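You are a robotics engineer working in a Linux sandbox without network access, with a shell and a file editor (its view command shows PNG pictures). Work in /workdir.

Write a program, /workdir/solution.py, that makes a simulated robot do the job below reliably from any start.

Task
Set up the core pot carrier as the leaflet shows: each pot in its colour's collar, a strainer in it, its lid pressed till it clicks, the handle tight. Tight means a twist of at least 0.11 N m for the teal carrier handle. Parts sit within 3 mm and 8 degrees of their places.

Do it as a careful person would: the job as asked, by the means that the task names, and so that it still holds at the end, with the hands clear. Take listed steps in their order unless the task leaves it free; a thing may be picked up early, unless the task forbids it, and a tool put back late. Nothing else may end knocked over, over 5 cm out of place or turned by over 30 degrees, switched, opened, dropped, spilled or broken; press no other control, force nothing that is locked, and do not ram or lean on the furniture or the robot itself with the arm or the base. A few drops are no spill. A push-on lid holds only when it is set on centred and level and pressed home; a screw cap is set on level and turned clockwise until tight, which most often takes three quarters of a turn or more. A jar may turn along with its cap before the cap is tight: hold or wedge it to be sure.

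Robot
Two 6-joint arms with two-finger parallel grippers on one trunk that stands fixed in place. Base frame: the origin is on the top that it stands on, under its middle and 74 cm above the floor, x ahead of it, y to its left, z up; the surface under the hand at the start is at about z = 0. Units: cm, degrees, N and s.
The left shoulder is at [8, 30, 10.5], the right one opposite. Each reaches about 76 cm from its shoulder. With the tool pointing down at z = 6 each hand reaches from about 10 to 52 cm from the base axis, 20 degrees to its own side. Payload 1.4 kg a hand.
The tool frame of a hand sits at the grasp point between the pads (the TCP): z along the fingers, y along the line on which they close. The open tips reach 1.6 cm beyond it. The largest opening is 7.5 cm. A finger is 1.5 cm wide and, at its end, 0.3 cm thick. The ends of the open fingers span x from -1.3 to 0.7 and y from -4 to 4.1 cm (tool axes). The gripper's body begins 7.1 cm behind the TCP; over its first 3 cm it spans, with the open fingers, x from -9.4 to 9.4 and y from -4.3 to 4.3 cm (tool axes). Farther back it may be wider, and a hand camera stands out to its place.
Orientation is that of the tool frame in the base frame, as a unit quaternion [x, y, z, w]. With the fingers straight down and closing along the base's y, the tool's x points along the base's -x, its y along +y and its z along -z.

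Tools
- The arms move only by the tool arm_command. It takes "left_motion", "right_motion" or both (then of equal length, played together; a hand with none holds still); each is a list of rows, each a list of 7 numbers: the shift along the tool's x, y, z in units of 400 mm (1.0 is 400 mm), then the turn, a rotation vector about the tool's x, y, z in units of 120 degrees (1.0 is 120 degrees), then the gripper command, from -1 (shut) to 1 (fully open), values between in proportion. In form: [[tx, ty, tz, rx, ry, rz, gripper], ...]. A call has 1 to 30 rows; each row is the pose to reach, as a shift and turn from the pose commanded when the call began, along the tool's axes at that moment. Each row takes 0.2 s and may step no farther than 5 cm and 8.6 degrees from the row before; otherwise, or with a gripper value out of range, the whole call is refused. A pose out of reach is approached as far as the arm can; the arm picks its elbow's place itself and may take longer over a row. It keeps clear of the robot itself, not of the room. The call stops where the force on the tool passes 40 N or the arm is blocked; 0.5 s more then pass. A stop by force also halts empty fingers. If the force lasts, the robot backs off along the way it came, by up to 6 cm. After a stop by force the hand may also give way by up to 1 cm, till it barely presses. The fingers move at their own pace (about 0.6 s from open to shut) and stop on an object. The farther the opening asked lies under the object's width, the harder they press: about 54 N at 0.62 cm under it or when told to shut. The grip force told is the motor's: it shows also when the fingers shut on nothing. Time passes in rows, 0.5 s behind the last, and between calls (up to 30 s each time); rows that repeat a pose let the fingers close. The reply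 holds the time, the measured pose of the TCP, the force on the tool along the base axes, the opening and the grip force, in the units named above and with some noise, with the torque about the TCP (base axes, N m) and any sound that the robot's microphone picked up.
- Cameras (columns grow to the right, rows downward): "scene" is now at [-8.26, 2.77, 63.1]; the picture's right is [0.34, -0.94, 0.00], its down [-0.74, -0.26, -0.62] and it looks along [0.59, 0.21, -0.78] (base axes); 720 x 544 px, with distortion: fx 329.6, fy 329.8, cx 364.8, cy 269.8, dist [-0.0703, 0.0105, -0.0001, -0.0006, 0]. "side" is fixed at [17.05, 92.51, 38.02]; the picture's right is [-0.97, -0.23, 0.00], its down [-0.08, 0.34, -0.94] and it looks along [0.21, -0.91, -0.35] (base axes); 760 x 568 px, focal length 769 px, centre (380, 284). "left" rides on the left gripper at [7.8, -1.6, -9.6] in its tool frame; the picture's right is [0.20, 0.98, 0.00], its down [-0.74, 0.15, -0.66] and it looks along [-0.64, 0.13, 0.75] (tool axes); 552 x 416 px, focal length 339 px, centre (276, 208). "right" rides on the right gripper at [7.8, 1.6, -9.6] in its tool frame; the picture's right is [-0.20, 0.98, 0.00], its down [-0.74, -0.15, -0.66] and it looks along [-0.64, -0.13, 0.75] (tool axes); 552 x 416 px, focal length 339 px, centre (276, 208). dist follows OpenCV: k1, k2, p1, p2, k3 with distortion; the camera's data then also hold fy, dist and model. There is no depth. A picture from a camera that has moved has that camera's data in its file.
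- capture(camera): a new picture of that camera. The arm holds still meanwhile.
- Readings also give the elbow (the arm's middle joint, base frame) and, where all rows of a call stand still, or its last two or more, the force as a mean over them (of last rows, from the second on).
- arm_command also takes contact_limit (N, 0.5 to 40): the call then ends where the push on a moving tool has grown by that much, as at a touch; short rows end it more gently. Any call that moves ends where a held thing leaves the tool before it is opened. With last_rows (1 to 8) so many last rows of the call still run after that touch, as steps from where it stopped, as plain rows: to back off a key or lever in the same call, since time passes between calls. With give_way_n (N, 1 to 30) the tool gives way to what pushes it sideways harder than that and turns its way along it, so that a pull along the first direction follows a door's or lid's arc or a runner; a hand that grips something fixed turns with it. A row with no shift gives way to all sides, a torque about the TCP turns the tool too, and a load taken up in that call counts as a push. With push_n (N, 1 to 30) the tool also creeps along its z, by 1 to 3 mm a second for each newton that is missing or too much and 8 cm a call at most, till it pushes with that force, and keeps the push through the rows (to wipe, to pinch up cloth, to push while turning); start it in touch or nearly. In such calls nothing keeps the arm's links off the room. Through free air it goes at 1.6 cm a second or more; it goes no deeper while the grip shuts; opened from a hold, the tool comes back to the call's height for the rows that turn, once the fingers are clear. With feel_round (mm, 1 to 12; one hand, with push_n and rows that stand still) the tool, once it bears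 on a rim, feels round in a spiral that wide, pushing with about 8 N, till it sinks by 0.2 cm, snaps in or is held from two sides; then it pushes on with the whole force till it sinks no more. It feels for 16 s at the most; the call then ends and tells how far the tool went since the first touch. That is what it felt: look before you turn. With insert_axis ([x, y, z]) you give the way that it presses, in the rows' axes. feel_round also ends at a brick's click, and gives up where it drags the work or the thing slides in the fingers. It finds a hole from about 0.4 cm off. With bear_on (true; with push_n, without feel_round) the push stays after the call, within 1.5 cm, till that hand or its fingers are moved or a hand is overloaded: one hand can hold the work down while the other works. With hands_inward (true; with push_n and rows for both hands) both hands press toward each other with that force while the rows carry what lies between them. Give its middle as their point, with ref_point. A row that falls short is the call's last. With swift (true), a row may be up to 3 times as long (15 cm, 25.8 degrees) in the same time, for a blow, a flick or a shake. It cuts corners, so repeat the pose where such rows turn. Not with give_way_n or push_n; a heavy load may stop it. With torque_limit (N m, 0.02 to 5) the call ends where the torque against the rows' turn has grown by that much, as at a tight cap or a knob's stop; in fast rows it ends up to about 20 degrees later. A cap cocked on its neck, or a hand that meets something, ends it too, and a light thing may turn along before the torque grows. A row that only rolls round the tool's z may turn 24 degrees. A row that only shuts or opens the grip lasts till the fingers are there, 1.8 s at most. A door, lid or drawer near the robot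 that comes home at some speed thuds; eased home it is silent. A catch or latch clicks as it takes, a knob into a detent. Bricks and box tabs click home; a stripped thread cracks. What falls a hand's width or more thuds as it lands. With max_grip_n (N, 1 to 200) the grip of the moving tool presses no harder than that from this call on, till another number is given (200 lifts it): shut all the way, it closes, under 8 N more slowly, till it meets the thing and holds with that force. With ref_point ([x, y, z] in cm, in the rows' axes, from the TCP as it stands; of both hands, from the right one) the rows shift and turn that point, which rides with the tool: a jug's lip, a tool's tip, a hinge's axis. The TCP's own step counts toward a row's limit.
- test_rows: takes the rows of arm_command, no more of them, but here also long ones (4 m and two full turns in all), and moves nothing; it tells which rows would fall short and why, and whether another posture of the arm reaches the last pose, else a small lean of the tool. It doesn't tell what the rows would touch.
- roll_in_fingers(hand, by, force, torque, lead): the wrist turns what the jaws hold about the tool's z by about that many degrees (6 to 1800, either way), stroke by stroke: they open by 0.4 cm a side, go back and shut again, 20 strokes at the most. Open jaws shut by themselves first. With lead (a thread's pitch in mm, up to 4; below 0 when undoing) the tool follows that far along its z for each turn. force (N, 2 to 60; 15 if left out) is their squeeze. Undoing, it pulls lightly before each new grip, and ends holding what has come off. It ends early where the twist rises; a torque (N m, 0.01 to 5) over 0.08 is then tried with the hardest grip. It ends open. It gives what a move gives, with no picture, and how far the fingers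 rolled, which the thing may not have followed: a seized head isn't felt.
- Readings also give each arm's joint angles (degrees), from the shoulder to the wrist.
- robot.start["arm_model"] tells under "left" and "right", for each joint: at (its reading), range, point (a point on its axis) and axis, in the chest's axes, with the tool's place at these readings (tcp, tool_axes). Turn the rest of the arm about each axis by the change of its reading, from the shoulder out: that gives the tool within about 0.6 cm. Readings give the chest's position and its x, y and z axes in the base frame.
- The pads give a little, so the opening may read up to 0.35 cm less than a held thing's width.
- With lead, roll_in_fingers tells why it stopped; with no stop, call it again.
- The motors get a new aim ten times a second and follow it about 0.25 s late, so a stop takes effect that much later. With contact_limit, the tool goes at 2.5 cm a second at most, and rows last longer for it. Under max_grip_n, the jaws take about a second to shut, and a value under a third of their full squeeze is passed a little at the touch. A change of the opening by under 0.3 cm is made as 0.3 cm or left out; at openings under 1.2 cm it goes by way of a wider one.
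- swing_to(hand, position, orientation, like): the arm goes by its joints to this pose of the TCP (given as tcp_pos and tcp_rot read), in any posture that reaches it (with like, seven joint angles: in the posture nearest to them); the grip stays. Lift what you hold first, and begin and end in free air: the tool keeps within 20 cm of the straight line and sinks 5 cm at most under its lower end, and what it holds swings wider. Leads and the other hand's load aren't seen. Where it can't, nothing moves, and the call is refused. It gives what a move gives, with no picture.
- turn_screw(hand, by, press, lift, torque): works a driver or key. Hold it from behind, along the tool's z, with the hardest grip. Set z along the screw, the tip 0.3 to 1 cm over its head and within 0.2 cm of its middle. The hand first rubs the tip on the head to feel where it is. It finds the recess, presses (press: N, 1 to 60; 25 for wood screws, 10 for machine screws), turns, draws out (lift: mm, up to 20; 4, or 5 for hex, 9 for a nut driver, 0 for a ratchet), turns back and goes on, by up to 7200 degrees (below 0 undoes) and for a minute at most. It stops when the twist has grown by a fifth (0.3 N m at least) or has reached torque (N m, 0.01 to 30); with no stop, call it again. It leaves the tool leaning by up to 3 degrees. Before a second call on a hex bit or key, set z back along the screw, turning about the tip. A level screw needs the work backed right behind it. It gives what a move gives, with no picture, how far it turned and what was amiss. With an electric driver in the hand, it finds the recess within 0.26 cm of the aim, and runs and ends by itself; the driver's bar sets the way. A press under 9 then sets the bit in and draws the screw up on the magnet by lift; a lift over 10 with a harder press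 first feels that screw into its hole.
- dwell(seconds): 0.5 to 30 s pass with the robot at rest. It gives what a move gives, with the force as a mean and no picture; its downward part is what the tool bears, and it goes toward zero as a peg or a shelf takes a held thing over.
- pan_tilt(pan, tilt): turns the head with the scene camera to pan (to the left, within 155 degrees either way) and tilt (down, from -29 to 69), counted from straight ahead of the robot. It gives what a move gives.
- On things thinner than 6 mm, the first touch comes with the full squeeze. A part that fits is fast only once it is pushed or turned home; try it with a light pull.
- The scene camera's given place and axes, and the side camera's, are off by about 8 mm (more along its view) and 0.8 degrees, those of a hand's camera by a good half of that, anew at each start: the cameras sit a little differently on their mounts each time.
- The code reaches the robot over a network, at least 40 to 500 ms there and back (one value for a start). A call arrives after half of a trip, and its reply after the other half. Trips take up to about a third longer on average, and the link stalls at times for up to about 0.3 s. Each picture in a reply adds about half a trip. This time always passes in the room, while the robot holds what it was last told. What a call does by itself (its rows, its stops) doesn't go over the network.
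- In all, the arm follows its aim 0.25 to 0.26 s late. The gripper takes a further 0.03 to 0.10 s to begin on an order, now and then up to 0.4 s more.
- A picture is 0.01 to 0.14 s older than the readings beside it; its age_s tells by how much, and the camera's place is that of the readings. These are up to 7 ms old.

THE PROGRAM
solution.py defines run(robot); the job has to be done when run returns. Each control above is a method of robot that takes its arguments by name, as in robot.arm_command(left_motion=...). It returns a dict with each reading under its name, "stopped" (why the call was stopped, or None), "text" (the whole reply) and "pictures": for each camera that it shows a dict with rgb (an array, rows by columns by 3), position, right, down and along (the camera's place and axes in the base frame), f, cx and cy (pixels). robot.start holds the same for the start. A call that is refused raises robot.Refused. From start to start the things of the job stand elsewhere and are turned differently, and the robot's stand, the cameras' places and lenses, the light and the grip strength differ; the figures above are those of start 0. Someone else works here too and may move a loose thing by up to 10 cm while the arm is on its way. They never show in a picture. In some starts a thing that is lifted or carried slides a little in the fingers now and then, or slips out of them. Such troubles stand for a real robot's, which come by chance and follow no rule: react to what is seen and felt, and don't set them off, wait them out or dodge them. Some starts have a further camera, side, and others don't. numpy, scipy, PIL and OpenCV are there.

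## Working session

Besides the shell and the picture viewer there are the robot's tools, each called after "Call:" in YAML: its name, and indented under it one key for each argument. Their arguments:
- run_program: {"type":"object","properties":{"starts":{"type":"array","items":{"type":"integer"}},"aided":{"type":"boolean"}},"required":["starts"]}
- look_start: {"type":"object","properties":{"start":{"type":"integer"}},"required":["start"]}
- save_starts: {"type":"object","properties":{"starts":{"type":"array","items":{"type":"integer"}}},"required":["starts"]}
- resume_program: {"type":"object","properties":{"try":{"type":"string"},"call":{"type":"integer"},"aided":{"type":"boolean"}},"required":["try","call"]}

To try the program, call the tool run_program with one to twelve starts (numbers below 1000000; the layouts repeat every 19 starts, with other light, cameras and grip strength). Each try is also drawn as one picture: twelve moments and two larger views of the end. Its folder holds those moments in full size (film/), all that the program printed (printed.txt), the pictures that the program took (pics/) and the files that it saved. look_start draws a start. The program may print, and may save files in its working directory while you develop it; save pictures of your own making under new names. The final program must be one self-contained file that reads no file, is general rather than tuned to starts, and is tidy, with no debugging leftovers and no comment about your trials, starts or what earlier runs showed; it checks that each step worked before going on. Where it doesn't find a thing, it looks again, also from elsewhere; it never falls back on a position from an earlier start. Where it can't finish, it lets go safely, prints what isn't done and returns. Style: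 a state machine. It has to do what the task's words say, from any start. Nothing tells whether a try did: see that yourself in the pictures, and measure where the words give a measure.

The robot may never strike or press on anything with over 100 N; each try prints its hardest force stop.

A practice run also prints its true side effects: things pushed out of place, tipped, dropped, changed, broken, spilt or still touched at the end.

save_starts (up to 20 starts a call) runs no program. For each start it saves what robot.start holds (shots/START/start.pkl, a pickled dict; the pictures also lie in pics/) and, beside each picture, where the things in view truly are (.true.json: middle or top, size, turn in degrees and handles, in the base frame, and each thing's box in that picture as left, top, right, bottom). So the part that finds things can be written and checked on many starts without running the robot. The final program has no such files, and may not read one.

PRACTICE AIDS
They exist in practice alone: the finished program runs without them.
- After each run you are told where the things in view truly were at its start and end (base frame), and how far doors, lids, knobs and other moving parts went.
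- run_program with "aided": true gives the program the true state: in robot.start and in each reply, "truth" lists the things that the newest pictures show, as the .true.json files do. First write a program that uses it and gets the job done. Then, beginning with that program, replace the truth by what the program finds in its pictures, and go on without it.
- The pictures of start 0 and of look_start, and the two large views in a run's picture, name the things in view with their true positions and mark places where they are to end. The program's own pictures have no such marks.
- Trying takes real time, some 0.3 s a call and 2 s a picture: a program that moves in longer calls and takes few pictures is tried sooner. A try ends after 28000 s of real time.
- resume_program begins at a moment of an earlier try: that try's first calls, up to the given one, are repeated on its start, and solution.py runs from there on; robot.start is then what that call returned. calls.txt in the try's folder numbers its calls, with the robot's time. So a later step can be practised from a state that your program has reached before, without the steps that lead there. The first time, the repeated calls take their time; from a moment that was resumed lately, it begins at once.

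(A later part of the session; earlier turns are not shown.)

```bash
cd /workdir; cat > dev/drops.sh <<'E'
#!/bin/bash
# one line per drop: what followed till the next release
grep -E "^[A-Z]" $1/notes.txt | awk '
{ s=$1 }
s=="DROP" {printf "\n%s | ", $0; on=1; next}
s=="TRUTH"||s=="SKIP" {printf "<%s> ", $0; next}
s=="END"||s=="Traceback" {printf "\n%s", $0; next}
!on {next}
s=="CHOOSE" {next}
s=="APPROACH" {sub(/ cost.* lean /," lean "); sub(/ leave.*/,""); sub(/APPROACH /,""); printf "(%s) ", $0; next}
{printf "%s ", tolower(substr(s,1,3))}
s=="RELEASE"||s=="ENGAGE" {on=0}
' | sed 's/  */ /g' | cut -c1-${2:-700}; echo
E
chmod +x dev/drops.sh; for s in 3 5; do dev/drops.sh runs/019_start$s; done
```

```text
DROP yellow pot from [ 38.44 -11.22 7.14] disc off 9.5 | rec sea exa (t134 yellow pot right -> yellow lean 12) gra car ali ins rel 
DROP purple pot from [ 24.93 -16.28 4.04] disc off 5.7 | rec car ali ins rel 
DROP orange pot from [38.49 -0.07 7.58] disc off 18.4 | rec sea <TRUTH range core pot [39.3, 7.9, 2.0] tilt 90 pic 57> (t216 orange pot right -> [19.34 -8.01 0.66] lean 44) gra set <TRUTH range core pot [19.8, -8.2, 6.0] tilt 156 pic 60> <TRUTH range core pot [19.6, -8.2, 2.8] tilt 156 pic 61> <TRUTH range core pot [18.6, -7.0, 1.5] tilt 180 pic 62> (t245 orange pot right -> [15.4 -2.96 2.68] lean 22) gra set <TRUTH range core pot [15.2, -1.6, 5.9] tilt 114 pic 65> <TRUTH range core pot [15.4, -1.7, 2.8] tilt 115 pic 66> <TRUTH range core pot [14.9, -1.2, 1.6] tilt 90 pic 67> (t265 orange pot left -> [11.59 -0.3 0.66] lean 41) gra set <TRUTH range core pot [10.3, -0.9, 6.1] tilt 20 pic 70> <
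DROP strainer from [ 33.78 -12.2 7.07] disc off 5.5 | rec che (t349 strainer right -> yellow lean 12) gra car 
DROP strainer from [ 43.24 -31.09 7.34] disc off 19.2 | rec sea <TRUTH core strainer [40.7, -34.6, 1.7] tilt 90 pic 88> (t366 strainer right -> [16.09 -1.72 0.53] lean 41) gra set <TRUTH core strainer [15.5, -1.3, 5.8] tilt 26 pic 91> <TRUTH core strainer [15.5, -1.6, 2.6] tilt 27 pic 92> (t388 strainer right -> yellow lean 12) gra car ali ins rel 
DROP strainer from [24.84 1.04 6.34] disc off 18.6 | rec sea <TRUTH core strainer [33.2, 4.8, 1.7] tilt 90 pic 128> sea exa (t525 strainer left -> [15.68 -5.71 0.53] lean 24) gra set <TRUTH core strainer [15.7, -6.9, 6.0] tilt 17 pic 133> <TRUTH core strainer [15.6, -6.7, 2.7] tilt 18 pic 134> (t551 strainer right -> blue lean 12) gra car ali ins rel 
DROP lid from [ 35.61 -28.88 9.4 ] disc off 13.3 | rec sea <TRUTH e blue pot lid [35.3, -29.0, 1.7] tilt 29 pic 146> (t602 lid right -> orange lean 12) gra car ali ins rel 
DROP lid from [ 31.48 -47.88 5.36] disc off 31.4 | rec sea exa (t709 lid right -> red lean 12) gra car ali ins rel <TRUTH e blue pot lid [32.9, -21.9, 5.2] tilt 19 pic 198> 
DROP lid from [30.2 15.05 4.93] disc off 31.6 | rec sea exa (t902 lid right -> blue lean 18) gra car ali ins rel 
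END t1411


DROP yellow pot from [ 23.56 -16.52 4.95] disc off 6.0 | rec che (t143 purple pot right -> purple lean 18) gra car ali ins rel 
DROP strainer from [ 33.88 -17.07 7.1 ] disc off 5.6 | rec che (t215 strainer right -> purple lean 12) gra car ali 
DROP strainer from [ 33.34 -22.76 6.97] disc off 5.5 | rec che (t234 strainer right -> green lean 12) gra car 
DROP strainer from [ 35.24 -18.66 11.01] disc off 6.4 | rec sea <TRUTH core strainer [48.4, -24.6, 1.3] tilt 90 pic 64> sea exa sea sea (t276 strainer left -> green lean 18) gra car ali ins rel <TRUTH core strainer [16.8, -2.1, 5.4] tilt 89 pic 84> <TRUTH core strainer [16.8, -2.2, 2.1] tilt 89 pic 85> <TRUTH core strainer [13.8, -5.0, 6.2] tilt 155 pic 89> <TRUTH core strainer [13.6, -5.2, 3.1] tilt 155 pic 90> <TRUTH core strainer [17.8, -1.7, 1.2] tilt 90 pic 96> <TRUTH core strainer [12.5, -1.1, 6.3] tilt 21 pic 99> <TRUTH core strainer [12.8, -0.9, 3.0] tilt 23 pic 100> 
DROP strainer from [37.48 -4.44 10.05] disc off 17.6 | rec sea exa (t498 strainer right -> yellow lean 12) gra car ali ins rel 
DROP lid from [ 31.97 -31.64 8.3 ] disc off 12.4 | rec sea exa (t608 lid right -> blue lean 12) gra car ali ins rel 
DROP lid from [ 33.26 -22.89 10.52] disc off 5.7 | rec che <TRUTH e blue pot lid [33.8, -28.1, 1.5] tilt 160 pic 151> (t685 lid right -> [19.8 -9.2 0. ] lean 2) exa (t694 lid right -> [19.8 -9.2 0. ] lean 2) exa (t703 lid right -> purple lean 12) gra car ali 
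DROP lid from [ 33.15 -22.74 6.38] disc off 5.5 | rec che <TRUTH e blue pot lid [33.8, -28.1, 1.5] tilt 160 pic 161> pre (t744 lid right -> [19.8 -9.2 0. ] lean 2) exa (t755 lid right -> green lean 12) gra car ali 
DROP lid from [ 29.15 -13.2 7.16] disc off 6.5 | rec che <TRUTH e blue pot lid [33.8, -28.1, 1.5] tilt 160 pic 168> <TRUTH e blue pot lid [28.9, -14.3, 5.2] tilt 21 pic 168> (t782 lid right -> green lean 33) gra car ali ins rel 
DROP lid from [ 28.12 -25.24 6.99] disc off 5.6 | rec che <TRUTH e blue pot lid [33.8, -28.1, 1.5] tilt 160 pic 202> pre mak exa mak exa mak exa mak exa mak exa mak exa mak exa mak exa <SKIP lid orange known True [ 32.67 -22.37 2.36] tilt 25 pic 211> (t958 handle right -> [ 7. -60. 0.] lean 22) gra set (t984 handle right -> centre lean 0) gra car ali ins ali ins ali ins car ali ins ali ins eng 
END t1362
```

```bash
cd /workdir && dev/drops.sh runs/019_start1 600
```

```text
DROP green pot from [ 30.21 -21.11 7.05] disc off 3.8 | rec sea <TRUTH green core pot [34.7, -27.2, 1.6] tilt 90 pic 27> exa (t110 green pot right -> [13.37 -0.94 0.86] lean 38) gra exa (t125 green pot right -> [17. -2.6 0.66] lean 20) gra set <TRUTH green core pot [17.2, -2.3, 5.6] tilt 23 pic 34> <TRUTH green core pot [17.1, -2.3, 2.6] tilt 24 pic 35> (t154 green pot right -> green lean 12) gra car ali ins rel 
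DROP purple pot from [ 33.34 -12.53 4.06] disc off 5.5 | rec car ali ins rel 
DROP orange pot from [35.15 11.86 8.44] disc off 29.5 | rec sea exa (t249 orange pot left -> [17. -2. 0.] lean 12) gra set (t269 orange pot right -> orange lean 12) gra car ali ins rel 
DROP strainer from [38.33 -2.69 10.1 ] disc off 16.6 | rec sea sea exa (t430 strainer right -> blue lean 12) gra car ali ins rel 
DROP strainer from [ 32.6 -17.07 10.3 ] disc off 2.0 | rec sea <TRUTH core strainer [39.0, -12.8, 1.9] tilt 117 pic 118> (t469 strainer right -> [20.86 -7.15 0.53] lean 16) gra set <TRUTH core strainer [21.5, -7.8, 6.1] tilt 155 pic 121> <TRUTH core strainer [21.5, -7.6, 3.1] tilt 155 pic 122> <TRUTH core strainer [20.2, -6.4, 1.8] tilt 180 pic 123> (t492 strainer right -> [17.27 -3.55 2.59] lean 22) gra set <TRUTH core strainer [17.0, -2.2, 5.8] tilt 114 pic 126> <TRUTH core strainer [17.0, -2.2, 2.6] tilt 114 pic 127> (t511 strainer left -> [13.46 -0.49 0.69] lean 47) gra set <TRUTH core str
DROP strainer from [42.22 3.12 10.35] disc off 23.6 | rec sea exa (t596 strainer left -> green lean 24) gra car ali ins rel 
DROP lid from [ 31.76 -39.71 7.8 ] disc off 22.4 | rec sea exa (t683 lid right -> purple lean 12) gra car ali ins rel <TRUTH e blue pot lid [33.2, -12.7, 5.2] tilt 20 pic 175> <TRUTH core strainer [32.8, -12.5, 3.8] tilt 25 pic 177> <TRUTH urple core pot [33.1, -12.5, 3.3] tilt 25 pic 177> <TRUTH e blue pot lid [33.1, -18.3, 3.1] tilt 90 pic 177> 
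DROP lid from [ 35.84 -18.7 10.03] disc off 5.6 | rec sea <TRUTH core strainer [32.8, -12.5, 3.8] tilt 25 pic 185> <TRUTH urple core pot [33.1, -12.5, 3.3] tilt 25 pic 185> <TRUTH e blue pot lid [33.1, -18.3, 3.1] tilt 90 pic 185> exa (t774 lid right -> [17.15 -2.85 2.13] lean 30) gra set (t798 lid left -> [12.93 -0.68 0.77] lean 51) gra set (t830 lid right -> purple lean 12) gra car ali ins ali ins ali ins car <TRUTH urple core pot [32.9, -12.7, 3.3] tilt 65 pic 213> ali ins rel <SKIP lid orange known True [ 32.46 -12.73 3.5 ] tilt 7 pic 292> <TRUTH e blue pot lid [37.2, -6.7, 0.9] tilt 180 p
DROP lid from [33.27 5.43 8.69] disc off 23.0 | rec sea <TRUTH core strainer [32.7, -12.6, 3.4] tilt 84 pic 359> <TRUTH urple core pot [33.3, -12.4, 3.4] tilt 84 pic 359> <TRUTH e blue pot lid [33.1, -18.3, 3.2] tilt 90 pic 359> <TRUTH e blue pot lid [37.1, -6.6, 0.9] tilt 180 pic 359> exa (t1398 lid right -> purple lean 12) gra car ali ins rel 
DROP lid from [30.97 15.64 5.03] disc off 33.0 | rec sea <TRUTH core strainer [32.7, -12.6, 3.4] tilt 85 pic 403> <TRUTH urple core pot [33.4, -12.4, 3.4] tilt 86 pic 403> <TRUTH e blue pot lid [33.1, -18.3, 3.2] tilt 90 pic 403> <TRUTH e blue pot lid [37.1, -6.6, 0.9] tilt 180 pic 403> exa (t1584 lid left -> purple lean 24) gra car ali ins rel <TRUTH e blue pot lid [33.1, -12.2, 5.7] tilt 12 pic 448> <TRUTH e blue pot lid [31.6, -5.8, 2.7] tilt 180 pic 458> <TRUTH e blue pot lid [32.8, -4.5, 2.1] tilt 114 pic 462> <TRUTH e blue pot lid [33.4, -4.7, 2.0] tilt 131 pic 463> <SKIP lid yellow know
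END t3073
```

```bash
cd /workdir && n=$(grep -n "pic 175 " runs/019_start1/notes.txt | head -1 | cut -d: -f1); sed -n "$((n-26)),$((n+32))p" runs/019_start1/notes.txt | grep -v "ok  disc" | sed 's/step.*\] at/at/' | cut -c1-170; echo; n=$(grep -n "pic 198 " runs/019_start3/notes.txt | head -1 | cut -d: -f1); sed -n "$((n-22)),$((n+26))p" runs/019_start3/notes.txt | grep -v "ok  disc" | sed 's/step.*\] at/at/' | cut -c1-170
```

```text
      ok  lid sup 0.89/45 chi 0 at [ 33.13 -12.62   5.53] tilt 0.2 loc [-0.24 -0.    2.16] miss [-0.05 -0.11]
  #466 t700.5 arm r n3 [ 33.2  -13.14   6.74] F [-0.1 -0.8  0.7] Tz -0.04 w 3.71 g 15.0   
  #467 pic 171 right
      BAD purple pot sup 0.00/11 chi 0 at [ 33.19 -12.53   1.34] tilt 0.0 loc [2.74 4.87 1.33]
      ok  lid sup 0.95/45 chi 0 at [ 33.15 -12.63   4.65] tilt 0.2 loc [-0.24 -0.    2.17] miss [-0.04 -0.1 ]
  #468 t702.0 arm r n2 [ 33.18 -13.1    6.7 ] F [-4.  -3.3 -0.2] Tz 0.06 w 3.71 g 14.6   
  #469 pic 172 right
      BAD purple pot sup 0.00/11 chi 0 at [ 33.19 -12.52   1.34] tilt 0.0 loc [2.74 4.87 1.33]
      ok  lid sup 0.97/45 chi 0 at [ 33.15 -12.61   4.61] tilt 0.1 loc [-0.24 -0.01  2.18] miss [-0.04 -0.09]
  #470 t703.4 arm r n2 [ 33.2  -13.13   6.72] F [-0.2 -0.4  0.7] Tz 0.03 w 3.71 g 14.7   
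  #471 pic 173 right
      BAD purple pot sup 0.00/11 chi 0 at [ 33.19 -12.52   1.34] tilt 0.0 loc [2.74 4.87 1.33]
      ok  lid sup 0.93/45 chi 0 at [ 33.16 -12.61   4.61] tilt 0.2 loc [-0.25 -0.01  2.18] miss [-0.03 -0.08]
INSERT t703 lid
  #472 t704.9 arm r n3 [ 33.19 -13.11   6.62] F [1.2 0.2 3.6] Tz -0.02 w 3.71 g 15.7   
  #473 pic 174 right
      BAD purple pot sup 0.71/12 chi 0 at [ 33.19 -12.55   1.34] tilt 0.0 loc [2.74 4.87 1.33]
      ok  lid sup 0.93/45 chi 0 at [ 33.19 -12.55   4.54] tilt 0.3 loc [-0.25 -0.01  2.19] miss [-0. -0.]
RELEASE t705 lid
  #474 t707.0 arm r n2 [ 33.2  -13.08   6.74] F [ 0.4 -0.6  0.9] Tz 0.0 w 4.43 g 0.0   
  #475 t708.6 arm r n5 [ 33.2  -13.14  10.7 ] F [-0.5 -0.2 -1.1] Tz 0.02 w 4.43 g 0.0   
CHECK t709 purple lid
  #476 pic 175 right
TRUTH e blue pot lid [33.2, -12.7, 5.2] tilt 20 pic 175
      BAD purple pot sup 0.00/0 chi 0 at [ 33.19 -12.55   1.34] tilt 0.0 loc [2.74 4.87 1.33]
      ok  purple lid sup 0.72/77 chi 1 at [ 33.17 -12.51   3.95] tilt 0.5 loc [2.72 4.91 3.94]
PRESS t709 purple lid
  #477 t710.4 arm r n2 [ 33.04 -12.94   8.73] F [-0.9 -0.1 -1.3] Tz -0.01 w 3.2 g 0.1   
  #478 pic 176 right
      BAD purple pot sup 0.00/3 chi 0 at [ 33.21 -12.57   1.34] tilt 0.0 loc [2.74 4.87 1.33]
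  #479 t712.1 arm r n4 [ 33.71 -12.83   7.95] F [3.6 2.3 4.7] Tz 0.07 w 0.0 g 5.8   
  #480 t714.0 arm r n6 [ 33.74 -12.79   7.88] F [3.  1.9 8.2] Tz 0.03 w 0.0 g 5.7   
  #481 t715.2 arm r n3 [ 33.73 -12.72   7.84] F [ 0.6  0.  10.7] Tz 0.02 w 0.0 g 5.9   
  #482 t716.5 arm r n3 [ 33.81 -12.81   7.84] F [ 0.6  0.4 12.9] Tz -0.02 w 0.0 g 5.6   
  #483 t717.8 arm r n3 [ 33.88 -12.68   7.82] F [ 0.7 -1.1 13.7] Tz 0.01 w 0.0 g 6.1   
  #484 t719.0 arm r n3 [ 35.14 -12.23   7.32] F [ 1.5 -0.3  9.7] Tz -0.04 w 0.0 g 5.8   
  #485 t720.3 arm r n3 [ 35.77 -12.16   6.04] F [1.9 0.1 4.2] Tz -0.05 w 0.0 g 5.8   
  #486 t721.6 arm r n3 [ 35.81 -12.15   5.98] F [ 0.5 -0.7  5.5] Tz 0.0 w 0.0 g 5.4   
  #487 t725.8 arm r n18 [ 35.89 -12.25   4.93] F [ 4.7 -0.7  4.2] Tz -0.01 w 0.0 g 5.7   
  #488 t727.1 arm r n3 [ 35.9  -12.25   4.89] F [ 3.5 -1.   5.1] Tz 0.02 w 0.0 g 5.4   
  #489 t728.3 arm r n3 [ 35.92 -12.25   4.84] F [ 3.5 -1.1  6.4] Tz -0.01 w 0.0 g 5.6   
  #490 t730.4 arm r n7 [ 34.09 -12.92   7.67] F [ 2.2 -0.1  0.3] Tz -0.05 w 0.0 g 6.2   
  #491 t731.9 arm r n4 [ 32.54 -13.2    9.78] F [-0.2 -0.2 -1. ] Tz 0.01 w 0.0 g 5.6   
CHOOSE t732 purple lid
CHECK t732 purple lid
  #492 pic 177 right
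TRUTH  core strainer [32.8, -12.5, 3.8] tilt 25 pic 177
TRUTH urple core pot [33.1, -12.5, 3.3] tilt 25 pic 177
TRUTH e blue pot lid [33.1, -18.3, 3.1] tilt 90 pic 177
      BAD purple pot sup 0.00/3 chi 0 at [ 33.12 -12.53   1.34] tilt 0.0 loc [2.74 4.87 1.33]
      BAD purple lid sup 0.23/68 chi 2 at [ 33.1  -12.49   3.95] tilt 0.5 loc [2.72 4.91 3.94]
      BAD purple lid sup 0.09/68 chi 0 at [ 33.1  -12.49   3.95] tilt 0.5 loc [2.72 4.91 3.94]

      BAD green pot sup 0.28/22 chi 0 at [ 33.09 -21.57   1.24] tilt 0.8 loc [-5.64  0.    1.24]
      ok  lid sup 0.91/44 chi 0 at [ 33.16 -21.66   4.73] tilt 0.3 loc [-0.14  0.01  1.99] miss [ 0.07 -0.09]
  #531 t790.4 arm r n2 [ 32.71 -21.87   6.56] F [ 1.  -0.5  0.4] Tz 0.04 w 3.67 g 12.1   
  #532 pic 195 right
      BAD green pot sup 0.49/19 chi 0 at [ 33.09 -21.58   1.24] tilt 0.8 loc [-5.64  0.    1.24]
      ok  lid sup 0.88/44 chi 0 at [ 33.18 -21.61   4.61] tilt 0.3 loc [-0.14  0.01  2.  ] miss [ 0.09 -0.03]
  #533 t791.9 arm r n2 [ 32.69 -21.9    6.55] F [0.2 1.  0.8] Tz -0.03 w 3.67 g 11.4   
  #534 pic 196 right
      BAD green pot sup 0.57/17 chi 0 at [ 33.09 -21.58   1.24] tilt 0.8 loc [-5.64  0.    1.24]
      ok  lid sup 0.91/44 chi 0 at [ 33.18 -21.63   4.61] tilt 0.3 loc [-0.15  0.01  2.01] miss [ 0.08 -0.05]
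INSERT t792 lid
  #535 t793.6 arm r n3 [ 32.72 -21.86   6.5 ] F [ 0.7 -0.5  4.1] Tz 0.01 w 3.67 g 11.1   
  #536 pic 197 right
      BAD green pot sup 0.59/19 chi 0 at [ 33.08 -21.58   1.24] tilt 0.8 loc [-5.64  0.    1.24]
      ok  lid sup 0.90/43 chi 0 at [ 33.18 -21.59   4.54] tilt 0.4 loc [-0.16  0.01  2.01] miss [ 0.1  -0.01]
RELEASE t794 lid
  #537 t795.6 arm r n2 [ 32.7  -21.87   6.58] F [-0.1 -0.3  0.6] Tz 0.03 w 4.47 g 0.1   
  #538 t797.1 arm r n4 [ 32.73 -21.99  10.56] F [ 0.4  1.  -0.4] Tz -0.03 w 4.47 g 0.1   
CHECK t797 green lid
  #539 pic 198 right
TRUTH e blue pot lid [32.9, -21.9, 5.2] tilt 19 pic 198
      BAD green pot sup 0.00/0 chi 0 at [ 33.08 -21.6    1.24] tilt 0.8 loc [-5.64  0.    1.24]
      ok  green lid sup 0.94/78 chi 2 at [ 33.13 -21.49   4.17] tilt 19.7 loc [-5.57 -0.09  4.17]
  #540 t799.6 arm r n5 [ 26.36 -23.24  14.34] F [ 0.7 -0.3  0.7] Tz 0.04 w 7.47 g 0.1   
  #541 pic 199 right
      BAD green pot sup 0.00/10 chi 0 at [ 33.08 -21.59   1.24] tilt 0.8 loc [-5.64  0.    1.24]
      ok  green lid sup 0.88/80 chi 0 at [ 33.1  -21.5    4.22] tilt 19.5 loc [-5.58 -0.05  4.22]
CHOOSE t800 lid
APPROACH t800 lid right -> green cost 1.4 take [  4.   5. 108. 182.  -8.  82.] lean 8 leave [ 18.   2. 105. 170.  -5. -22.]
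  #542 t804.4 arm r n18 [ 33.2  -21.84  10.53] F [-0.3 -0.4 -0.2] Tz 0.04 w 5.67 g 0.1   
  #543 pic 200 right
      ok  lid sup 0.97/79 chi 0 at [ 33.1  -21.49   4.21] tilt 19.6
GRASP t804 lid
  #544 t806.5 arm r n5 [ 33.1  -21.95   6.49] F [ 0.  -0.1 -0.1] Tz 0.02 w 5.67 g 0.1   
  #545 pic 201 right
      ok  lid sup 0.96/78 chi 2 at [ 33.08 -21.5    4.23] tilt 19.5
  #546 t809.3 arm r n2 [ 33.12 -21.95   6.23] F [ 2.   0.7 -1.5] Tz 0.02 w 3.66 g 13.6   
  #547 t810.9 arm r n4 [ 33.06 -21.94  10.15] F [ 0.3 -0.8 -0.9] Tz 0.01 w 3.66 g 13.2   
CARRY t811 lid
  #548 t816.0 arm r n22 [ 32.8  -21.73   9.31] F [5.7 0.4 1.2] Tz 0.05 w 3.66 g 13.5   
  #549 pic 202 right
      BAD green pot sup 0.28/68 chi 1 at [ 33.07 -21.57   1.24] tilt 0.8 loc [-5.64  0.    1.24]
```

```bash
cd /workdir && cat dev/sh.py | head -20; python dev/sh.py 019_start1 tmp/a.png 3 0.9 crop=100,130,480,416 173 174 175 176 177 185
```

```text
# python sh.py RUN out cols scale pic pic ... (optionally crop=x0,y0,x1,y1)
import sys,glob,cv2,numpy as np,os
run,out,cols,sc=sys.argv[1],sys.argv[2],int(sys.argv[3]),float(sys.argv[4]); crop=None; ims=[]
files=[f for f in sorted(glob.glob(f'/workdir/runs/{run}/pics/*.png'),key=lambda f:int(os.path.basename(f).split('_')[0])) if not os.path.basename(f).startswith('000')]
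for a in sys.argv[5:]:
    if a.startswith('crop='): crop=list(map(int,a[5:].split(','))); continue
    im=cv2.resize(cv2.imread(files[int(a)-1]),(552,416))
    if crop: im=im[crop[1]:crop[3],crop[0]:crop[2]]
    im=cv2.resize(im,None,fx=sc,fy=sc,interpolation=cv2.INTER_CUBIC); cv2.putText(im,a,(4,16),0,0.55,(0,0,255),2); ims.append(im)
while len(ims)%cols: ims.append(ims[0]*0)
cv2.imwrite(out,np.vstack([np.hstack(ims[i:i+cols]) for i in range(0,len(ims),cols)]))
```

View /workdir/tmp/a.png

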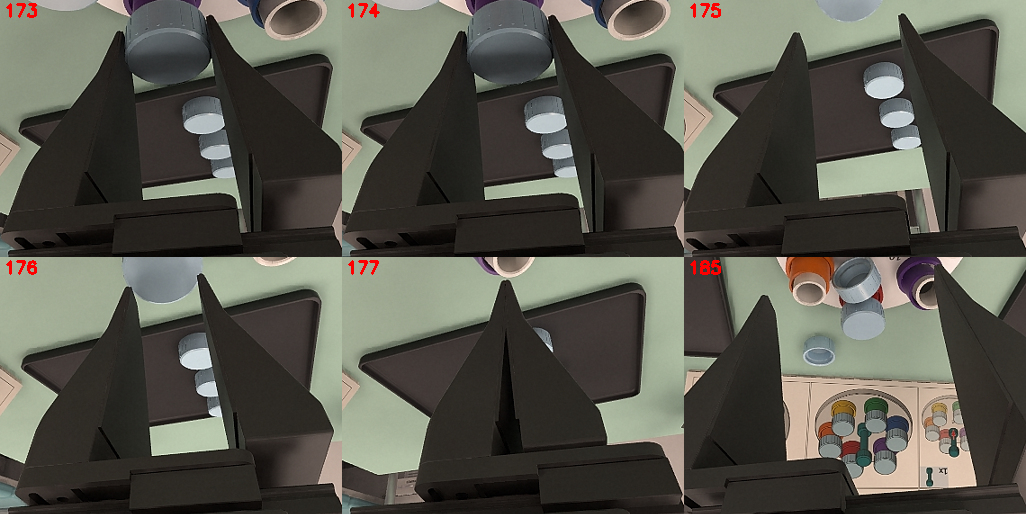

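```bash
cd /workdir && python dev/sh.py 019_start1 tmp/a.png 4 1.15 crop=130,0,350,220 174 175 176 177; python dev/sh.py 019_start3 tmp/b.png 4 1.15 crop=130,0,350,220 196 197 198 200; python -c "
import cv2,numpy as np
cv2.imwrite('tmp/a.png',np.vstack([cv2.imread('tmp/a.png'),cv2.imread('tmp/b.png')]))"; for s in 1 3 5; do python dev/ins.py lid 019_start$s | cut -c1-150; done
```

```text
start1 t643 z4.64 tilt0.1 m[0.,,-0.03] -> F4(n3) z4.52 tilt0.7 m[0.19,0.11] REL ok z3.82 t0.4
start1 t703 z4.61 tilt0.2 m[-0.03,-0.08] -> F4(n3) z4.54 tilt0.3 m[-0.,-0.] REL 
start1 t854 z5.21 tilt0.5 m[-0.07,-0.05] -> F8(n3) F-1(n5) ALI
start1 t863 z5.15 tilt0.4 m[-0.15,-0.04] -> F7(n3) F-0(n5) ALI
start1 t871 z4.68 tilt5.8 m[-0.55,-0.04] -> F3(n3) z4.61 tilt2.2 m[-0.54,-0.02] F-1(n6) CAR
start1 t887 z4.74 tilt0.3 m[0.2,-0.02] -> F4(n3) z4.67 tilt0.3 m[0.17,-0.04] REL ok z4.40 t27.7
start1 t912 z4.88 tilt0.4 m[0.03,0.04] -> F5(n3) z4.82 tilt0.4 m[0.01,0.02] F-1(n4) ALI
start1 t919 z4.68 tilt0.2 m[0.03,0.03] -> F5(n3) z4.64 tilt0.2 m[0.09,-0.04] REL ok z4.64 t3.7
start1 t946 z4.57 tilt0.2 m[0.15,0.06] -> F4(n3) z4.54 tilt0.3 m[0.14,0.04] REL ok z4.35 t3.7
start1 t996 z4.79 tilt0.3 m[-0.01,0.03] -> F3(n3) z4.68 tilt0.6 m[0.04,-0.1,] REL ok z4.60 t2.9
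start1 t1028 z4.64 tilt0.6 m[0.12,0.07] -> F4(n3) z4.56 tilt0.8 m[0.1,0.01] REL ok z4.60 t2.3
start1 t1054 z4.60 tilt0.3 m[0.08,-0.02] -> F3(n3) z4.53 tilt0.2 m[0.11,-0.06] REL ok z4.61 t3.9
start1 t1081 z4.60 tilt0.0 m[0.1,0.03] -> F5(n3) z4.55 tilt0.7 m[0.08,0.02] REL ok z4.59 t3.0
start1 t1105 z4.71 tilt0.9 m[0.06,0.01] -> F1(n3) z4.47 tilt1.2 m[0.09,0.07] REL BAD z2.64 t6.7
start1 t1136 z4.75 tilt0.1 m[-0.03,-0.05] -> F5(n3) z4.69 tilt0.1 m[-0.,,-0.06] REL ok z4.55 t0.5
start1 t1164 z4.61 tilt0.1 m[-0.07,-0.03] -> F6(n3) z4.60 tilt0.2 m[-0.07,-0.03] REL ok z4.21 t0.5
start1 t1214 z4.60 tilt0.0 m[-0.05,-0.04] -> F4(n3) z4.57 tilt0.1 m[-0.05,-0.05] REL ok z4.24 t0.4
start1 t1262 z4.59 tilt0.1 m[0.,,-0.06] -> F2(n3) z4.53 tilt0.2 m[0.08,0.01] REL ok z4.52 t0.5
start1 t1284 z4.61 tilt0.2 m[0.03,-0.02] -> F3(n3) z4.57 tilt0.3 m[0.06,0.02] REL ok z4.53 t0.4
start1 t1305 z4.60 tilt0.1 m[-0.03,0.01] -> F6(n3) z4.58 tilt0.3 m[-0.02,0.03] REL ok z4.36 t0.7
start1 t1423 z4.70 tilt0.1 m[-0.01,0.02] -> F4(n3) z4.69 tilt0.1 m[0.,,0.02] REL ok z4.54 t0.7
start1 t1446 z4.61 tilt0.2 m[-0.03,0.02] -> F4(n3) z4.58 tilt0.2 m[-0.01,0.04] REL ok z4.49 t0.5
start1 t1466 z4.66 tilt0.2 m[-0.06,-0.02] -> F4(n3) z4.57 tilt0.2 m[-0.,,0.02] REL ok z4.50 t0.7
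start1 t1487 z4.70 tilt0.2 m[-0.04,0.01] -> F4(n3) z4.57 tilt0.2 m[-0.04,0.02] REL ok z4.34 t0.7
start1 t1602 z4.64 tilt0.5 m[0.01,-0.12] -> F-1(n3) z4.61 tilt0.5 m[0.,,-0.17] REL ok z4.65 t1.8
start1 t1634 z4.78 tilt0.3 m[-0.01,-0.07] -> F5(n3) z4.65 tilt0.3 m[0.02,-0.02] REL ok z4.58 t0.8
start1 t1659 z4.74 tilt0.3 m[-0.01,-0.06] -> F5(n3) z4.65 tilt0.4 m[0.03,-0.04] REL ok z4.56 t0.5
start1 t1684 z4.77 tilt0.1 m[-0.04,0.03] -> F5(n3) z4.65 tilt0.1 m[0.02,0.06] REL ok z4.58 t0.7
start1 t1710 z4.57 tilt0.0 m[0.01,-0.04] -> F5(n3) z4.56 tilt0.0 m[-0.01,-0.02] REL ok z4.37 t0.3
start1 t1761 z4.85 tilt0.3 m[0.,0.] -> F4(n3) z4.53 tilt0.2 m[0.02,0.01] REL ok z4.36 t0.2
start1 t1906 z5.00 tilt0.8 m[-0.13,0.02] -> F6(n3) F-1(n5) ALI
start1 t1912 z4.96 tilt0.7 m[-0.02,-0.06] -> F6(n4) z4.92 tilt0.1 m[-0.02,-0.08] F-1(n4) ALI
start1 t1918 z4.91 tilt0.2 m[-0.03,-0.02] -> F6(n3) z4.90 tilt0.3 m[-0.03,-0.01] F-2(n6) CAR
start1 t1934 z4.92 tilt0.3 m[-0.09,-0.18] -> F8(n3) z4.91 tilt0.2 m[-0.1,-0.19] F-2(n4) ALI
start1 t1943 z4.92 tilt0.2 m[0.17,-0.28] -> F6(n3) z4.90 tilt0.4 m[0.15,-0.27] F-1(n4) ALI
start1 t1952 z4.92 tilt0.2 m[0.06,-0.24] -> F6(n3) z4.90 tilt0.2 m[0.05,-0.24] F-3(n6) CAR
start1 t1965 z4.90 tilt0.0 m[-0.02,-0.02] -> F7(n3) z4.87 tilt0.1 m[-0.02,0.,] F-2(n4) ALI
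start1 t1971 z4.88 tilt0.1 m[-0.03,-0.,] -> F9(n3) z4.86 tilt0.1 m[-0.01,-0.01] F0(n4) ALI
start1 t1980 z4.87 tilt0.2 m[-0.06,-0.05] -> F7(n3) z4.85 tilt0.2 m[-0.05,-0.05] F-1(n6) CAR
start1 t1995 z4.90 tilt0.1 m[0.12,-0.24] -> F6(n3) z4.87 tilt0.3 m[0.1,-0.24] F-1(n4) ALI
start1 t2004 z4.90 tilt0.0 m[0.1,-0.21] -> F9(n3) z4.88 tilt0.0 m[0.08,-0.21] F0(n4) ALI
start1 t2014 z4.88 tilt0.1 m[0.04,-0.26] -> F7(n3) z4.88 tilt0.2 m[0.04,-0.27] F-2(n6) CAR
start1 t2048 z4.94 tilt0.4 m[0.19,0.03] -> F7(n3) z4.92 tilt0.5 m[0.18,0.02] F-0(n4) ALI
start1 t2057 z4.92 tilt0.2 m[0.12,0.05] -> F9(n3) z4.90 tilt0.2 m[0.11,0.03] F-2(n4) ALI
start1 t2065 z4.95 tilt0.4 m[0.22,0.1,] -> F8(n3) z4.91 tilt0.4 m[0.22,0.07] F-1(n6) CAR
start1 t2080 z4.91 tilt0.3 m[0.02,-0.09] -> F8(n3) z4.88 tilt0.3 m[0.02,-0.1,] F-2(n4) ALI
start1 t2089 z4.90 tilt0.2 m[-0.07,-0.03] -> F6(n3) z4.89 tilt0.2 m[-0.07,-0.02] F-2(n4) ALI
start1 t2095 z4.90 tilt0.2 m[-0.04,-0.03] -> F8(n3) z4.87 tilt0.1 m[-0.03,-0.03] F-1(n6) CAR
start1 t2105 z4.90 tilt0.2 m[0.,,-0.03] -> F8(n3) z4.88 tilt0.5 m[0.02,-0.05] F-1(n4) ALI
start1 t2114 z4.88 tilt0.1 m[-0.07,-0.06] -> F5(n3) z4.86 tilt0.2 m[-0.06,-0.07] F-0(n4) ALI
start1 t2120 z4.87 tilt0.0 m[-0.06,0.03] -> F6(n3) z4.85 tilt0.1 m[-0.05,0.01] F-1(n6) CAR
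start1 t2136 z4.87 tilt0.1 m[0.04,-0.14] -> F7(n3) z4.86 tilt0.3 m[0.03,-0.15] F-1(n4) ALI
start1 t2144 z4.86 tilt0.2 m[0.13,-0.13] -> F8(n3) z4.85 tilt0.2 m[0.13,-0.13] F0(n4) ALI
start1 t2153 z4.86 tilt0.3 m[0.08,-0.24] -> F7(n3) z4.84 tilt0.2 m[0.07,-0.23] F1(n6) CAR
start1 t2182 z4.97 tilt0.1 m[0.03,0.03] -> F6(n4) z4.93 tilt0.4 m[0.04,-0.01] F-1(n4) ALI
start1 t2191 z4.94 tilt0.1 m[0.09,-0.01] -> F9(n3) z4.93 tilt0.3 m[0.09,-0.02] F-1(n4) ALI
start1 t2197 z4.94 tilt0.1 m[0.02,0.07] -> F8(n3) z4.92 tilt0.3 m[0.01,0.07] F-2(n6) CAR
start1 t2210 z4.90 tilt0.2 m[-0.13,-0.1,] -> F9(n3) z4.87 tilt0.1 m[-0.12,-0.1,] F-0(n4) ALI
start1 t2216 z4.91 tilt0.1 m[0.01,-0.05] -> F8(n3) z4.87 tilt0.1 m[0.01,-0.03] F-1(n4) ALI
start1 t2224 z4.87 tilt0.3 m[-0.15,-0.07] -> F7(n3) z4.86 tilt0.3 m[-0.15,-0.07] F-1(n6) CAR
start1 t2236 z4.87 tilt0.1 m[-0.03,-0.06] -> F7(n3) z4.85 tilt0.1 m[-0.03,-0.07] F-2(n4) ALI
start1 t2245 z4.85 tilt0.1 m[-0.05,-0.05] -> F8(n3) z4.84 tilt0.1 m[-0.04,-0.07] F-3(n4) ALI
start1 t2260 z4.88 tilt0.2 m[-0.08,0.06] -> F7(n3) z4.83 tilt0.3 m[-0.07,0.02] F-3(n6) CAR
start1 t2291 z4.93 tilt0.3 m[-0.02,-0.12] -> F8(n3) z4.92 tilt0.3 m[-0.02,-0.12] F-1(n4) ALI
start1 t2300 z4.92 tilt0.1 m[0.01,-0.07] -> F7(n3) z4.88 tilt0.2 m[0.,,-0.07] F-0(n4) ALI
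start1 t2308 z4.88 tilt0.1 m[-0.08,-0.15] -> F6(n3) z4.86 tilt0.2 m[-0.07,-0.15] F-2(n6) CAR
start1 t2320 z4.89 tilt0.2 m[-0.05,-0.09] -> F6(n3) z4.87 tilt0.4 m[-0.04,-0.1,] F-1(n4) ALI
start1 t2326 z4.89 tilt0.1 m[0.01,0.02] -> F7(n3) z4.86 tilt0.2 m[0.01,0.03] F-2(n4) ALI
start1 t2335 z4.87 tilt0.2 m[-0.07,-0.02] -> F8(n3) z4.87 tilt0.3 m[-0.08,-0.03] F-2(n6) CAR
start1 t2350 z4.88 tilt0.3 m[0.1,-0.24] -> F7(n3) z4.85 tilt0.4 m[0.08,-0.24] F-1(n4) ALI
start1 t2359 z4.86 tilt0.4 m[0.08,-0.07] -> F8(n3) z4.85 tilt0.4 m[0.07,-0.07] F-1(n4) ALI
start1 t2367 z4.85 tilt0.2 m[0.13,-0.18] -> F4(n3) z4.84 tilt0.3 m[0.12,-0.18] F-1(n6) CAR
start1 t2384 z4.84 tilt0.2 m[0.06,0.04] -> F6(n3) z4.80 tilt0.3 m[0.07,0.02] F-1(n4) ALI
start1 t2393 z4.82 tilt0.4 m[0.07,0.05] -> F9(n3) z4.81 tilt0.4 m[0.07,0.04] F-4(n4) ALI
start1 t2402 z4.83 tilt0.2 m[0.09,0.02] -> F8(n3) z4.82 tilt0.2 m[0.09,0.01] F-2(n6) CAR
start1 t2442 z4.89 tilt0.4 m[0.07,-0.,] -> F8(n3) z4.89 tilt0.6 m[0.08,-0.,] F-0(n4) ALI
start1 t2451 z4.92 tilt0.6 m[-0.06,-0.15] -> F4(n3) z4.91 tilt0.6 m[-0.09,-0.19] F-1(n4) ALI
start1 t2457 z4.90 tilt0.4 m[-0.05,-0.04] -> F4(n3) z4.88 tilt0.6 m[-0.05,-0.05] F2(n6) CAR
start1 t2465 z4.91 tilt0.4 m[-0.02,-0.01] -> F5(n3) z4.86 tilt0.5 m[-0.04,-0.05] F-0(n4) ALI
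start1 t2471 z4.90 tilt0.1 m[-0.03,-0.03] -> F2(n3) z4.89 tilt0.8 m[-0.05,-0.05] F-1(n3) ALI
start1 t2479 z4.88 tilt0.1 m[-0.05,-0.04] -> F4(n3) z4.87 tilt0.9 m[-0.08,-0.07] F-0(n6) CAR
start1 t2487 z4.90 tilt0.1 m[-0.01,0.,] -> F3(n3) z4.88 tilt0.7 m[-0.02,-0.02] F-1(n4) ALI
start1 t2496 z4.88 tilt0.3 m[-0.02,-0.11] -> F5(n3) z4.87 tilt0.4 m[-0.03,-0.13] F-1(n4) ALI
start1 t2505 z4.86 tilt0.3 m[-0.07,-0.07] -> F6(n3) z4.85 tilt0.8 m[-0.09,-0.09] F-2(n6) CAR
start1 t2514 z4.88 tilt0.6 m[-0.01,-0.04] -> F6(n3) z4.84 tilt0.6 m[-0.02,-0.08] F-1(n4) ALI
start1 t2523 z4.89 tilt0.3 m[-0.01,-0.12] -> F3(n3) z4.86 tilt1.0 m[-0.05,-0.15] F-1(n4) ALI
start1 t2529 z4.86 tilt0.2 m[0.06,-0.01] -> F2(n3) z4.85 tilt0.8 m[0.05,-0.02] F1(n5) CAR
start1 t2578 z4.95 tilt0.4 m[0.13,0.08] -> F7(n3) z4.93 tilt0.4 m[0.13,0.09] F-1(n4) ALI
start1 t2587 z4.93 tilt0.2 m[0.2,-0.01] -> F8(n3) z4.91 tilt0.3 m[0.21,-0.02] F-0(n4) ALI
start1 t2596 z4.91 tilt0.2 m[0.12,0.02] -> F7(n3) z4.88 tilt0.4 m[0.11,-0.,] F-1(n6) CAR
start1 t2612 z4.88 tilt0.2 m[-0.09,-0.15] -> F7(n3) z4.87 tilt0.2 m[-0.1,-0.14] F-1(n4) ALI
start1 t2621 z4.87 tilt0.1 m[-0.01,-0.19] -> F8(n3) z4.86 tilt0.2 m[-0.01,-0.18] F-2(n4) ALI
start1 t2630 z4.86 tilt0.1 m[0.05,-0.2,] -> F6(n3) z4.84 tilt0.5 m[0.03,-0.19] F-1(n6) CAR
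start1 t2647 z4.89 tilt0.1 m[0.13,0.05] -> F6(n3) z4.86 tilt0.3 m[0.13,0.03] F-2(n4) ALI
start1 t2656 z4.87 tilt0.2 m[0.09,0.02] -> F4(n3) z4.83 tilt0.1 m[0.09,0.03] F-2(n4) ALI
start1 t2664 z4.84 tilt0.2 m[0.1,0.06] -> F7(n3) z4.83 tilt0.2 m[0.1,0.05] F-0(n6) CAR
start1 t2680 z4.83 tilt0.0 m[-0.03,-0.14] -> F6(n3) z4.82 tilt0.2 m[-0.04,-0.14] F-0(n4) ALI
start1 t2688 z4.84 tilt0.1 m[-0.05,-0.16] -> F8(n3) z4.82 tilt0.1 m[-0.06,-0.16] F-1(n4) ALI
start1 t2697 z4.83 tilt0.1 m[-0.05,-0.09] -> F8(n3) z4.79 tilt0.2 m[-0.05,-0.08] F-1(n6) CAR
start1 t2729 z4.91 tilt0.3 m[0.02,0.03] -> F6(n3) z4.91 tilt0.4 m[0.01,0.03] F-0(n4) ALI
start1 t2735 z4.91 tilt0.2 m[-0.02,0.01] -> F9(n3) z4.87 tilt0.1 m[0.,-0.] F-3(n4) ALI
start1 t2741 z4.91 tilt0.2 m[-0.01,-0.01] -> F9(n3) z4.88 tilt0.1 m[0.,,-0.01] F-2(n6) CAR
start1 t2750 z4.90 tilt0.1 m[-0.06,-0.03] -> F9(n3) z4.88 tilt0.1 m[-0.04,-0.03] F-0(n4) ALI
start1 t2759 z4.90 tilt0.1 m[-0.07,-0.03] -> F9(n3) z4.89 tilt0.1 m[-0.07,-0.03] F-0(n4) ALI
start1 t2768 z4.90 tilt0.1 m[0.03,-0.09] -> F9(n3) z4.89 tilt0.1 m[0.03,-0.09] F-1(n6) CAR
start1 t2777 z4.90 tilt0.2 m[-0.04,-0.03] -> F9(n3) z4.85 tilt0.2 m[-0.02,-0.03] F-1(n4) ALI
start1 t2783 z4.88 tilt0.1 m[-0.05,-0.02] -> F12(n3) z4.86 tilt0.1 m[-0.05,-0.01] F-1(n4) ALI
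start1 t2790 z4.87 tilt0.6 m[-0.07,0.01] -> F6(n3) z4.86 tilt0.3 m[-0.07,0.03] F-1(n6) CAR
start1 t2801 z4.88 tilt0.3 m[-0.08,-0.12] -> F8(n3) z4.80 tilt0.0 m[-0.05,-0.11] F-1(n4) ALI
start1 t2807 z4.82 tilt0.1 m[0.03,-0.04] -> F6(n3) z4.80 tilt0.1 m[0.04,-0.02] F-1(n4) ALI
start1 t2816 z4.80 tilt0.2 m[-0.09,-0.06] -> F9(n3) z4.79 tilt0.2 m[-0.09,-0.05] F-1(n6) CAR
start1 t2843 z4.90 tilt0.2 m[-0.04,0.01] -> F8(n3) z4.89 tilt0.4 m[-0.04,0.01] F-2(n4) ALI
start1 t2849 z4.90 tilt0.3 m[-0.,,0.03] -> F7(n3) z4.88 tilt0.6 m[-0.,,0.04] F-3(n4) ALI
start1 t2857 z4.90 tilt0.3 m[0.05,0.05] -> F8(n3) z4.89 tilt0.3 m[0.05,0.05] F-1(n6) CAR
start1 t2870 z4.81 tilt0.1 m[-0.1,-0.08] -> F9(n3) z4.81 tilt0.0 m[-0.09,-0.06] F0(n4) ALI
start1 t2878 z4.81 tilt0.4 m[0.09,-0.16] -> F7(n3) z4.79 tilt0.4 m[0.11,-0.15] F-2(n4) ALI
start1 t2884 z4.82 tilt0.2 m[0.01,-0.02] -> F9(n3) z4.80 tilt0.2 m[0.02,-0.,] F-1(n6) CAR
start1 t2895 z4.82 tilt0.1 m[-0.06,-0.09] -> F8(n3) z4.80 tilt0.1 m[-0.06,-0.08] F-0(n4) ALI
start1 t2903 z4.81 tilt0.0 m[-0.08,-0.09] -> F8(n3) z4.80 tilt0.1 m[-0.07,-0.09] F0(n4) ALI
start1 t2912 z4.79 tilt0.1 m[-0.03,-0.1,] -> F7(n3) z4.78 tilt0.1 m[-0.03,-0.1,] F-1(n6) CAR
start1 t2922 z4.84 tilt0.5 m[0.02,0.,] -> F8(n3) z4.82 tilt0.6 m[0.02,0.01] F0(n4) ALI
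start1 t2928 z4.82 tilt0.3 m[0.01,0.05] -> F7(n3) z4.80 tilt0.3 m[0.02,0.05] F-0(n4) ALI
start1 t2935 z4.82 tilt0.1 m[0.02,0.07] -> F6(n3) z4.83 tilt0.6 m[0.04,0.05] F-1(n6) CAR
start1 t2965 z4.93 tilt0.3 m[-0.06,0.07] -> F8(n3) z4.92 tilt0.3 m[-0.05,0.07] F-2(n4) ALI
start1 t2974 z4.93 tilt0.3 m[0.08,0.05] -> F12(n3) z4.91 tilt0.4 m[0.1,0.03] F-3(n4) ALI
start1 t2981 z4.92 tilt0.2 m[-0.05,-0.05] -> F8(n3) z4.91 tilt0.2 m[-0.04,-0.06] F-1(n6) CAR
start1 t2991 z4.91 tilt0.1 m[0.01,-0.02] -> F7(n3) z4.88 tilt0.2 m[0.03,-0.03] F-1(n4) ALI
start1 t2999 z4.90 tilt0.2 m[-0.07,-0.1,] -> F9(n3) z4.86 tilt0.2 m[-0.06,-0.09] F-2(n4) ALI
start1 t3005 z4.89 tilt0.1 m[0.05,-0.05] -> F8(n3) z4.85 tilt0.2 m[0.06,-0.04] F-3(n6) CAR
start1 t3016 z4.91 tilt0.5 m[-0.09,-0.08] -> F6(n3) z4.90 tilt0.1 m[-0.08,-0.07] F-1(n4) ALI
start1 t3025 z4.89 tilt0.2 m[-0.05,-0.07] -> F8(n3) z4.88 tilt0.2 m[-0.04,-0.06] F-3(n4) ALI
start1 t3034 z4.87 tilt0.3 m[-0.11,-0.15] -> F7(n3) z4.88 tilt0.0 m[-0.11,-0.15] F-1(n6) CAR
start1 t3043 z4.88 tilt0.4 m[-0.06,0.01] -> F9(n3) z4.85 tilt0.3 m[-0.07,0.02] F-0(n4) ALI
start1 t3052 z4.85 tilt0.2 m[-0.07,0.04] -> F9(n3) z4.85 tilt0.3 m[-0.06,0.04] F-1(n4) ALI
start1 t3060 z4.86 tilt0.3 m[-0.08,-0.05] -> F6(n3) z4.85 tilt0.3 m[-0.06,-0.05] F-1(n6) CAR
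start3 t624 z4.59 tilt0.1 m[0.11,-0.01] -> F2(n3) z4.21 tilt0.2 m[0.16,0.04] REL ok z3.82 t0.3
start3 t670 z4.44 tilt0.4 m[0.1,-0.05] -> F1(n2) z4.24 tilt0.2 m[0.17,0.01] REL ok z3.78 t0.2
start3 t731 z4.58 tilt0.1 m[0.01,-0.06] -> F5(n3) z4.51 tilt0.4 m[0.18,0.01] REL ok z4.19 t18.1
start3 t754 z4.58 tilt0.3 m[-0.03,-0.02] -> F3(n3) z4.49 tilt0.3 m[0.12,-0.05] REL ok z3.90 t0.2
start3 t792 z4.61 tilt0.3 m[0.08,-0.05] -> F4(n3) z4.54 tilt0.4 m[0.1,-0.01] REL 
start3 t819 z4.70 tilt0.1 m[0.01,-0.02] -> F-1(n3) z3.95 tilt0.2 m[0.05,0.04] REL ok z3.82 t0.1
start3 t853 z4.60 tilt0.1 m[0.09,-0.06] -> F3(n3) z4.45 tilt1.9 m[0.17,0.13] REL ok z3.88 t0.1
start3 t930 z4.70 tilt0.1 m[-0.03,-0.01] -> F1(n3) z4.18 tilt0.0 m[-0.,,0.03] REL ok z3.82 t0.1
start5 t633 z4.61 tilt0.0 m[-0.05,0.13] -> F5(n3) z4.51 tilt0.7 m[0.09,0.18] REL ok z3.89 t0.4
start5 t804 z4.67 tilt0.3 m[-0.1,,0.01] -> F4(n3) z4.61 tilt0.2 m[-0.05,0.02] REL ok z4.40 t33.9
start5 t837 z4.67 tilt0.3 m[-0.06,-0.,] -> F6(n3) z4.58 tilt0.4 m[-0.05,0.05] REL ok z3.82 t0.2
start5 t876 z4.61 tilt0.1 m[-0.07,0.04] -> F3(n3) z4.26 tilt0.2 m[-0.1,-0.01] REL ok z3.90 t0.2
```

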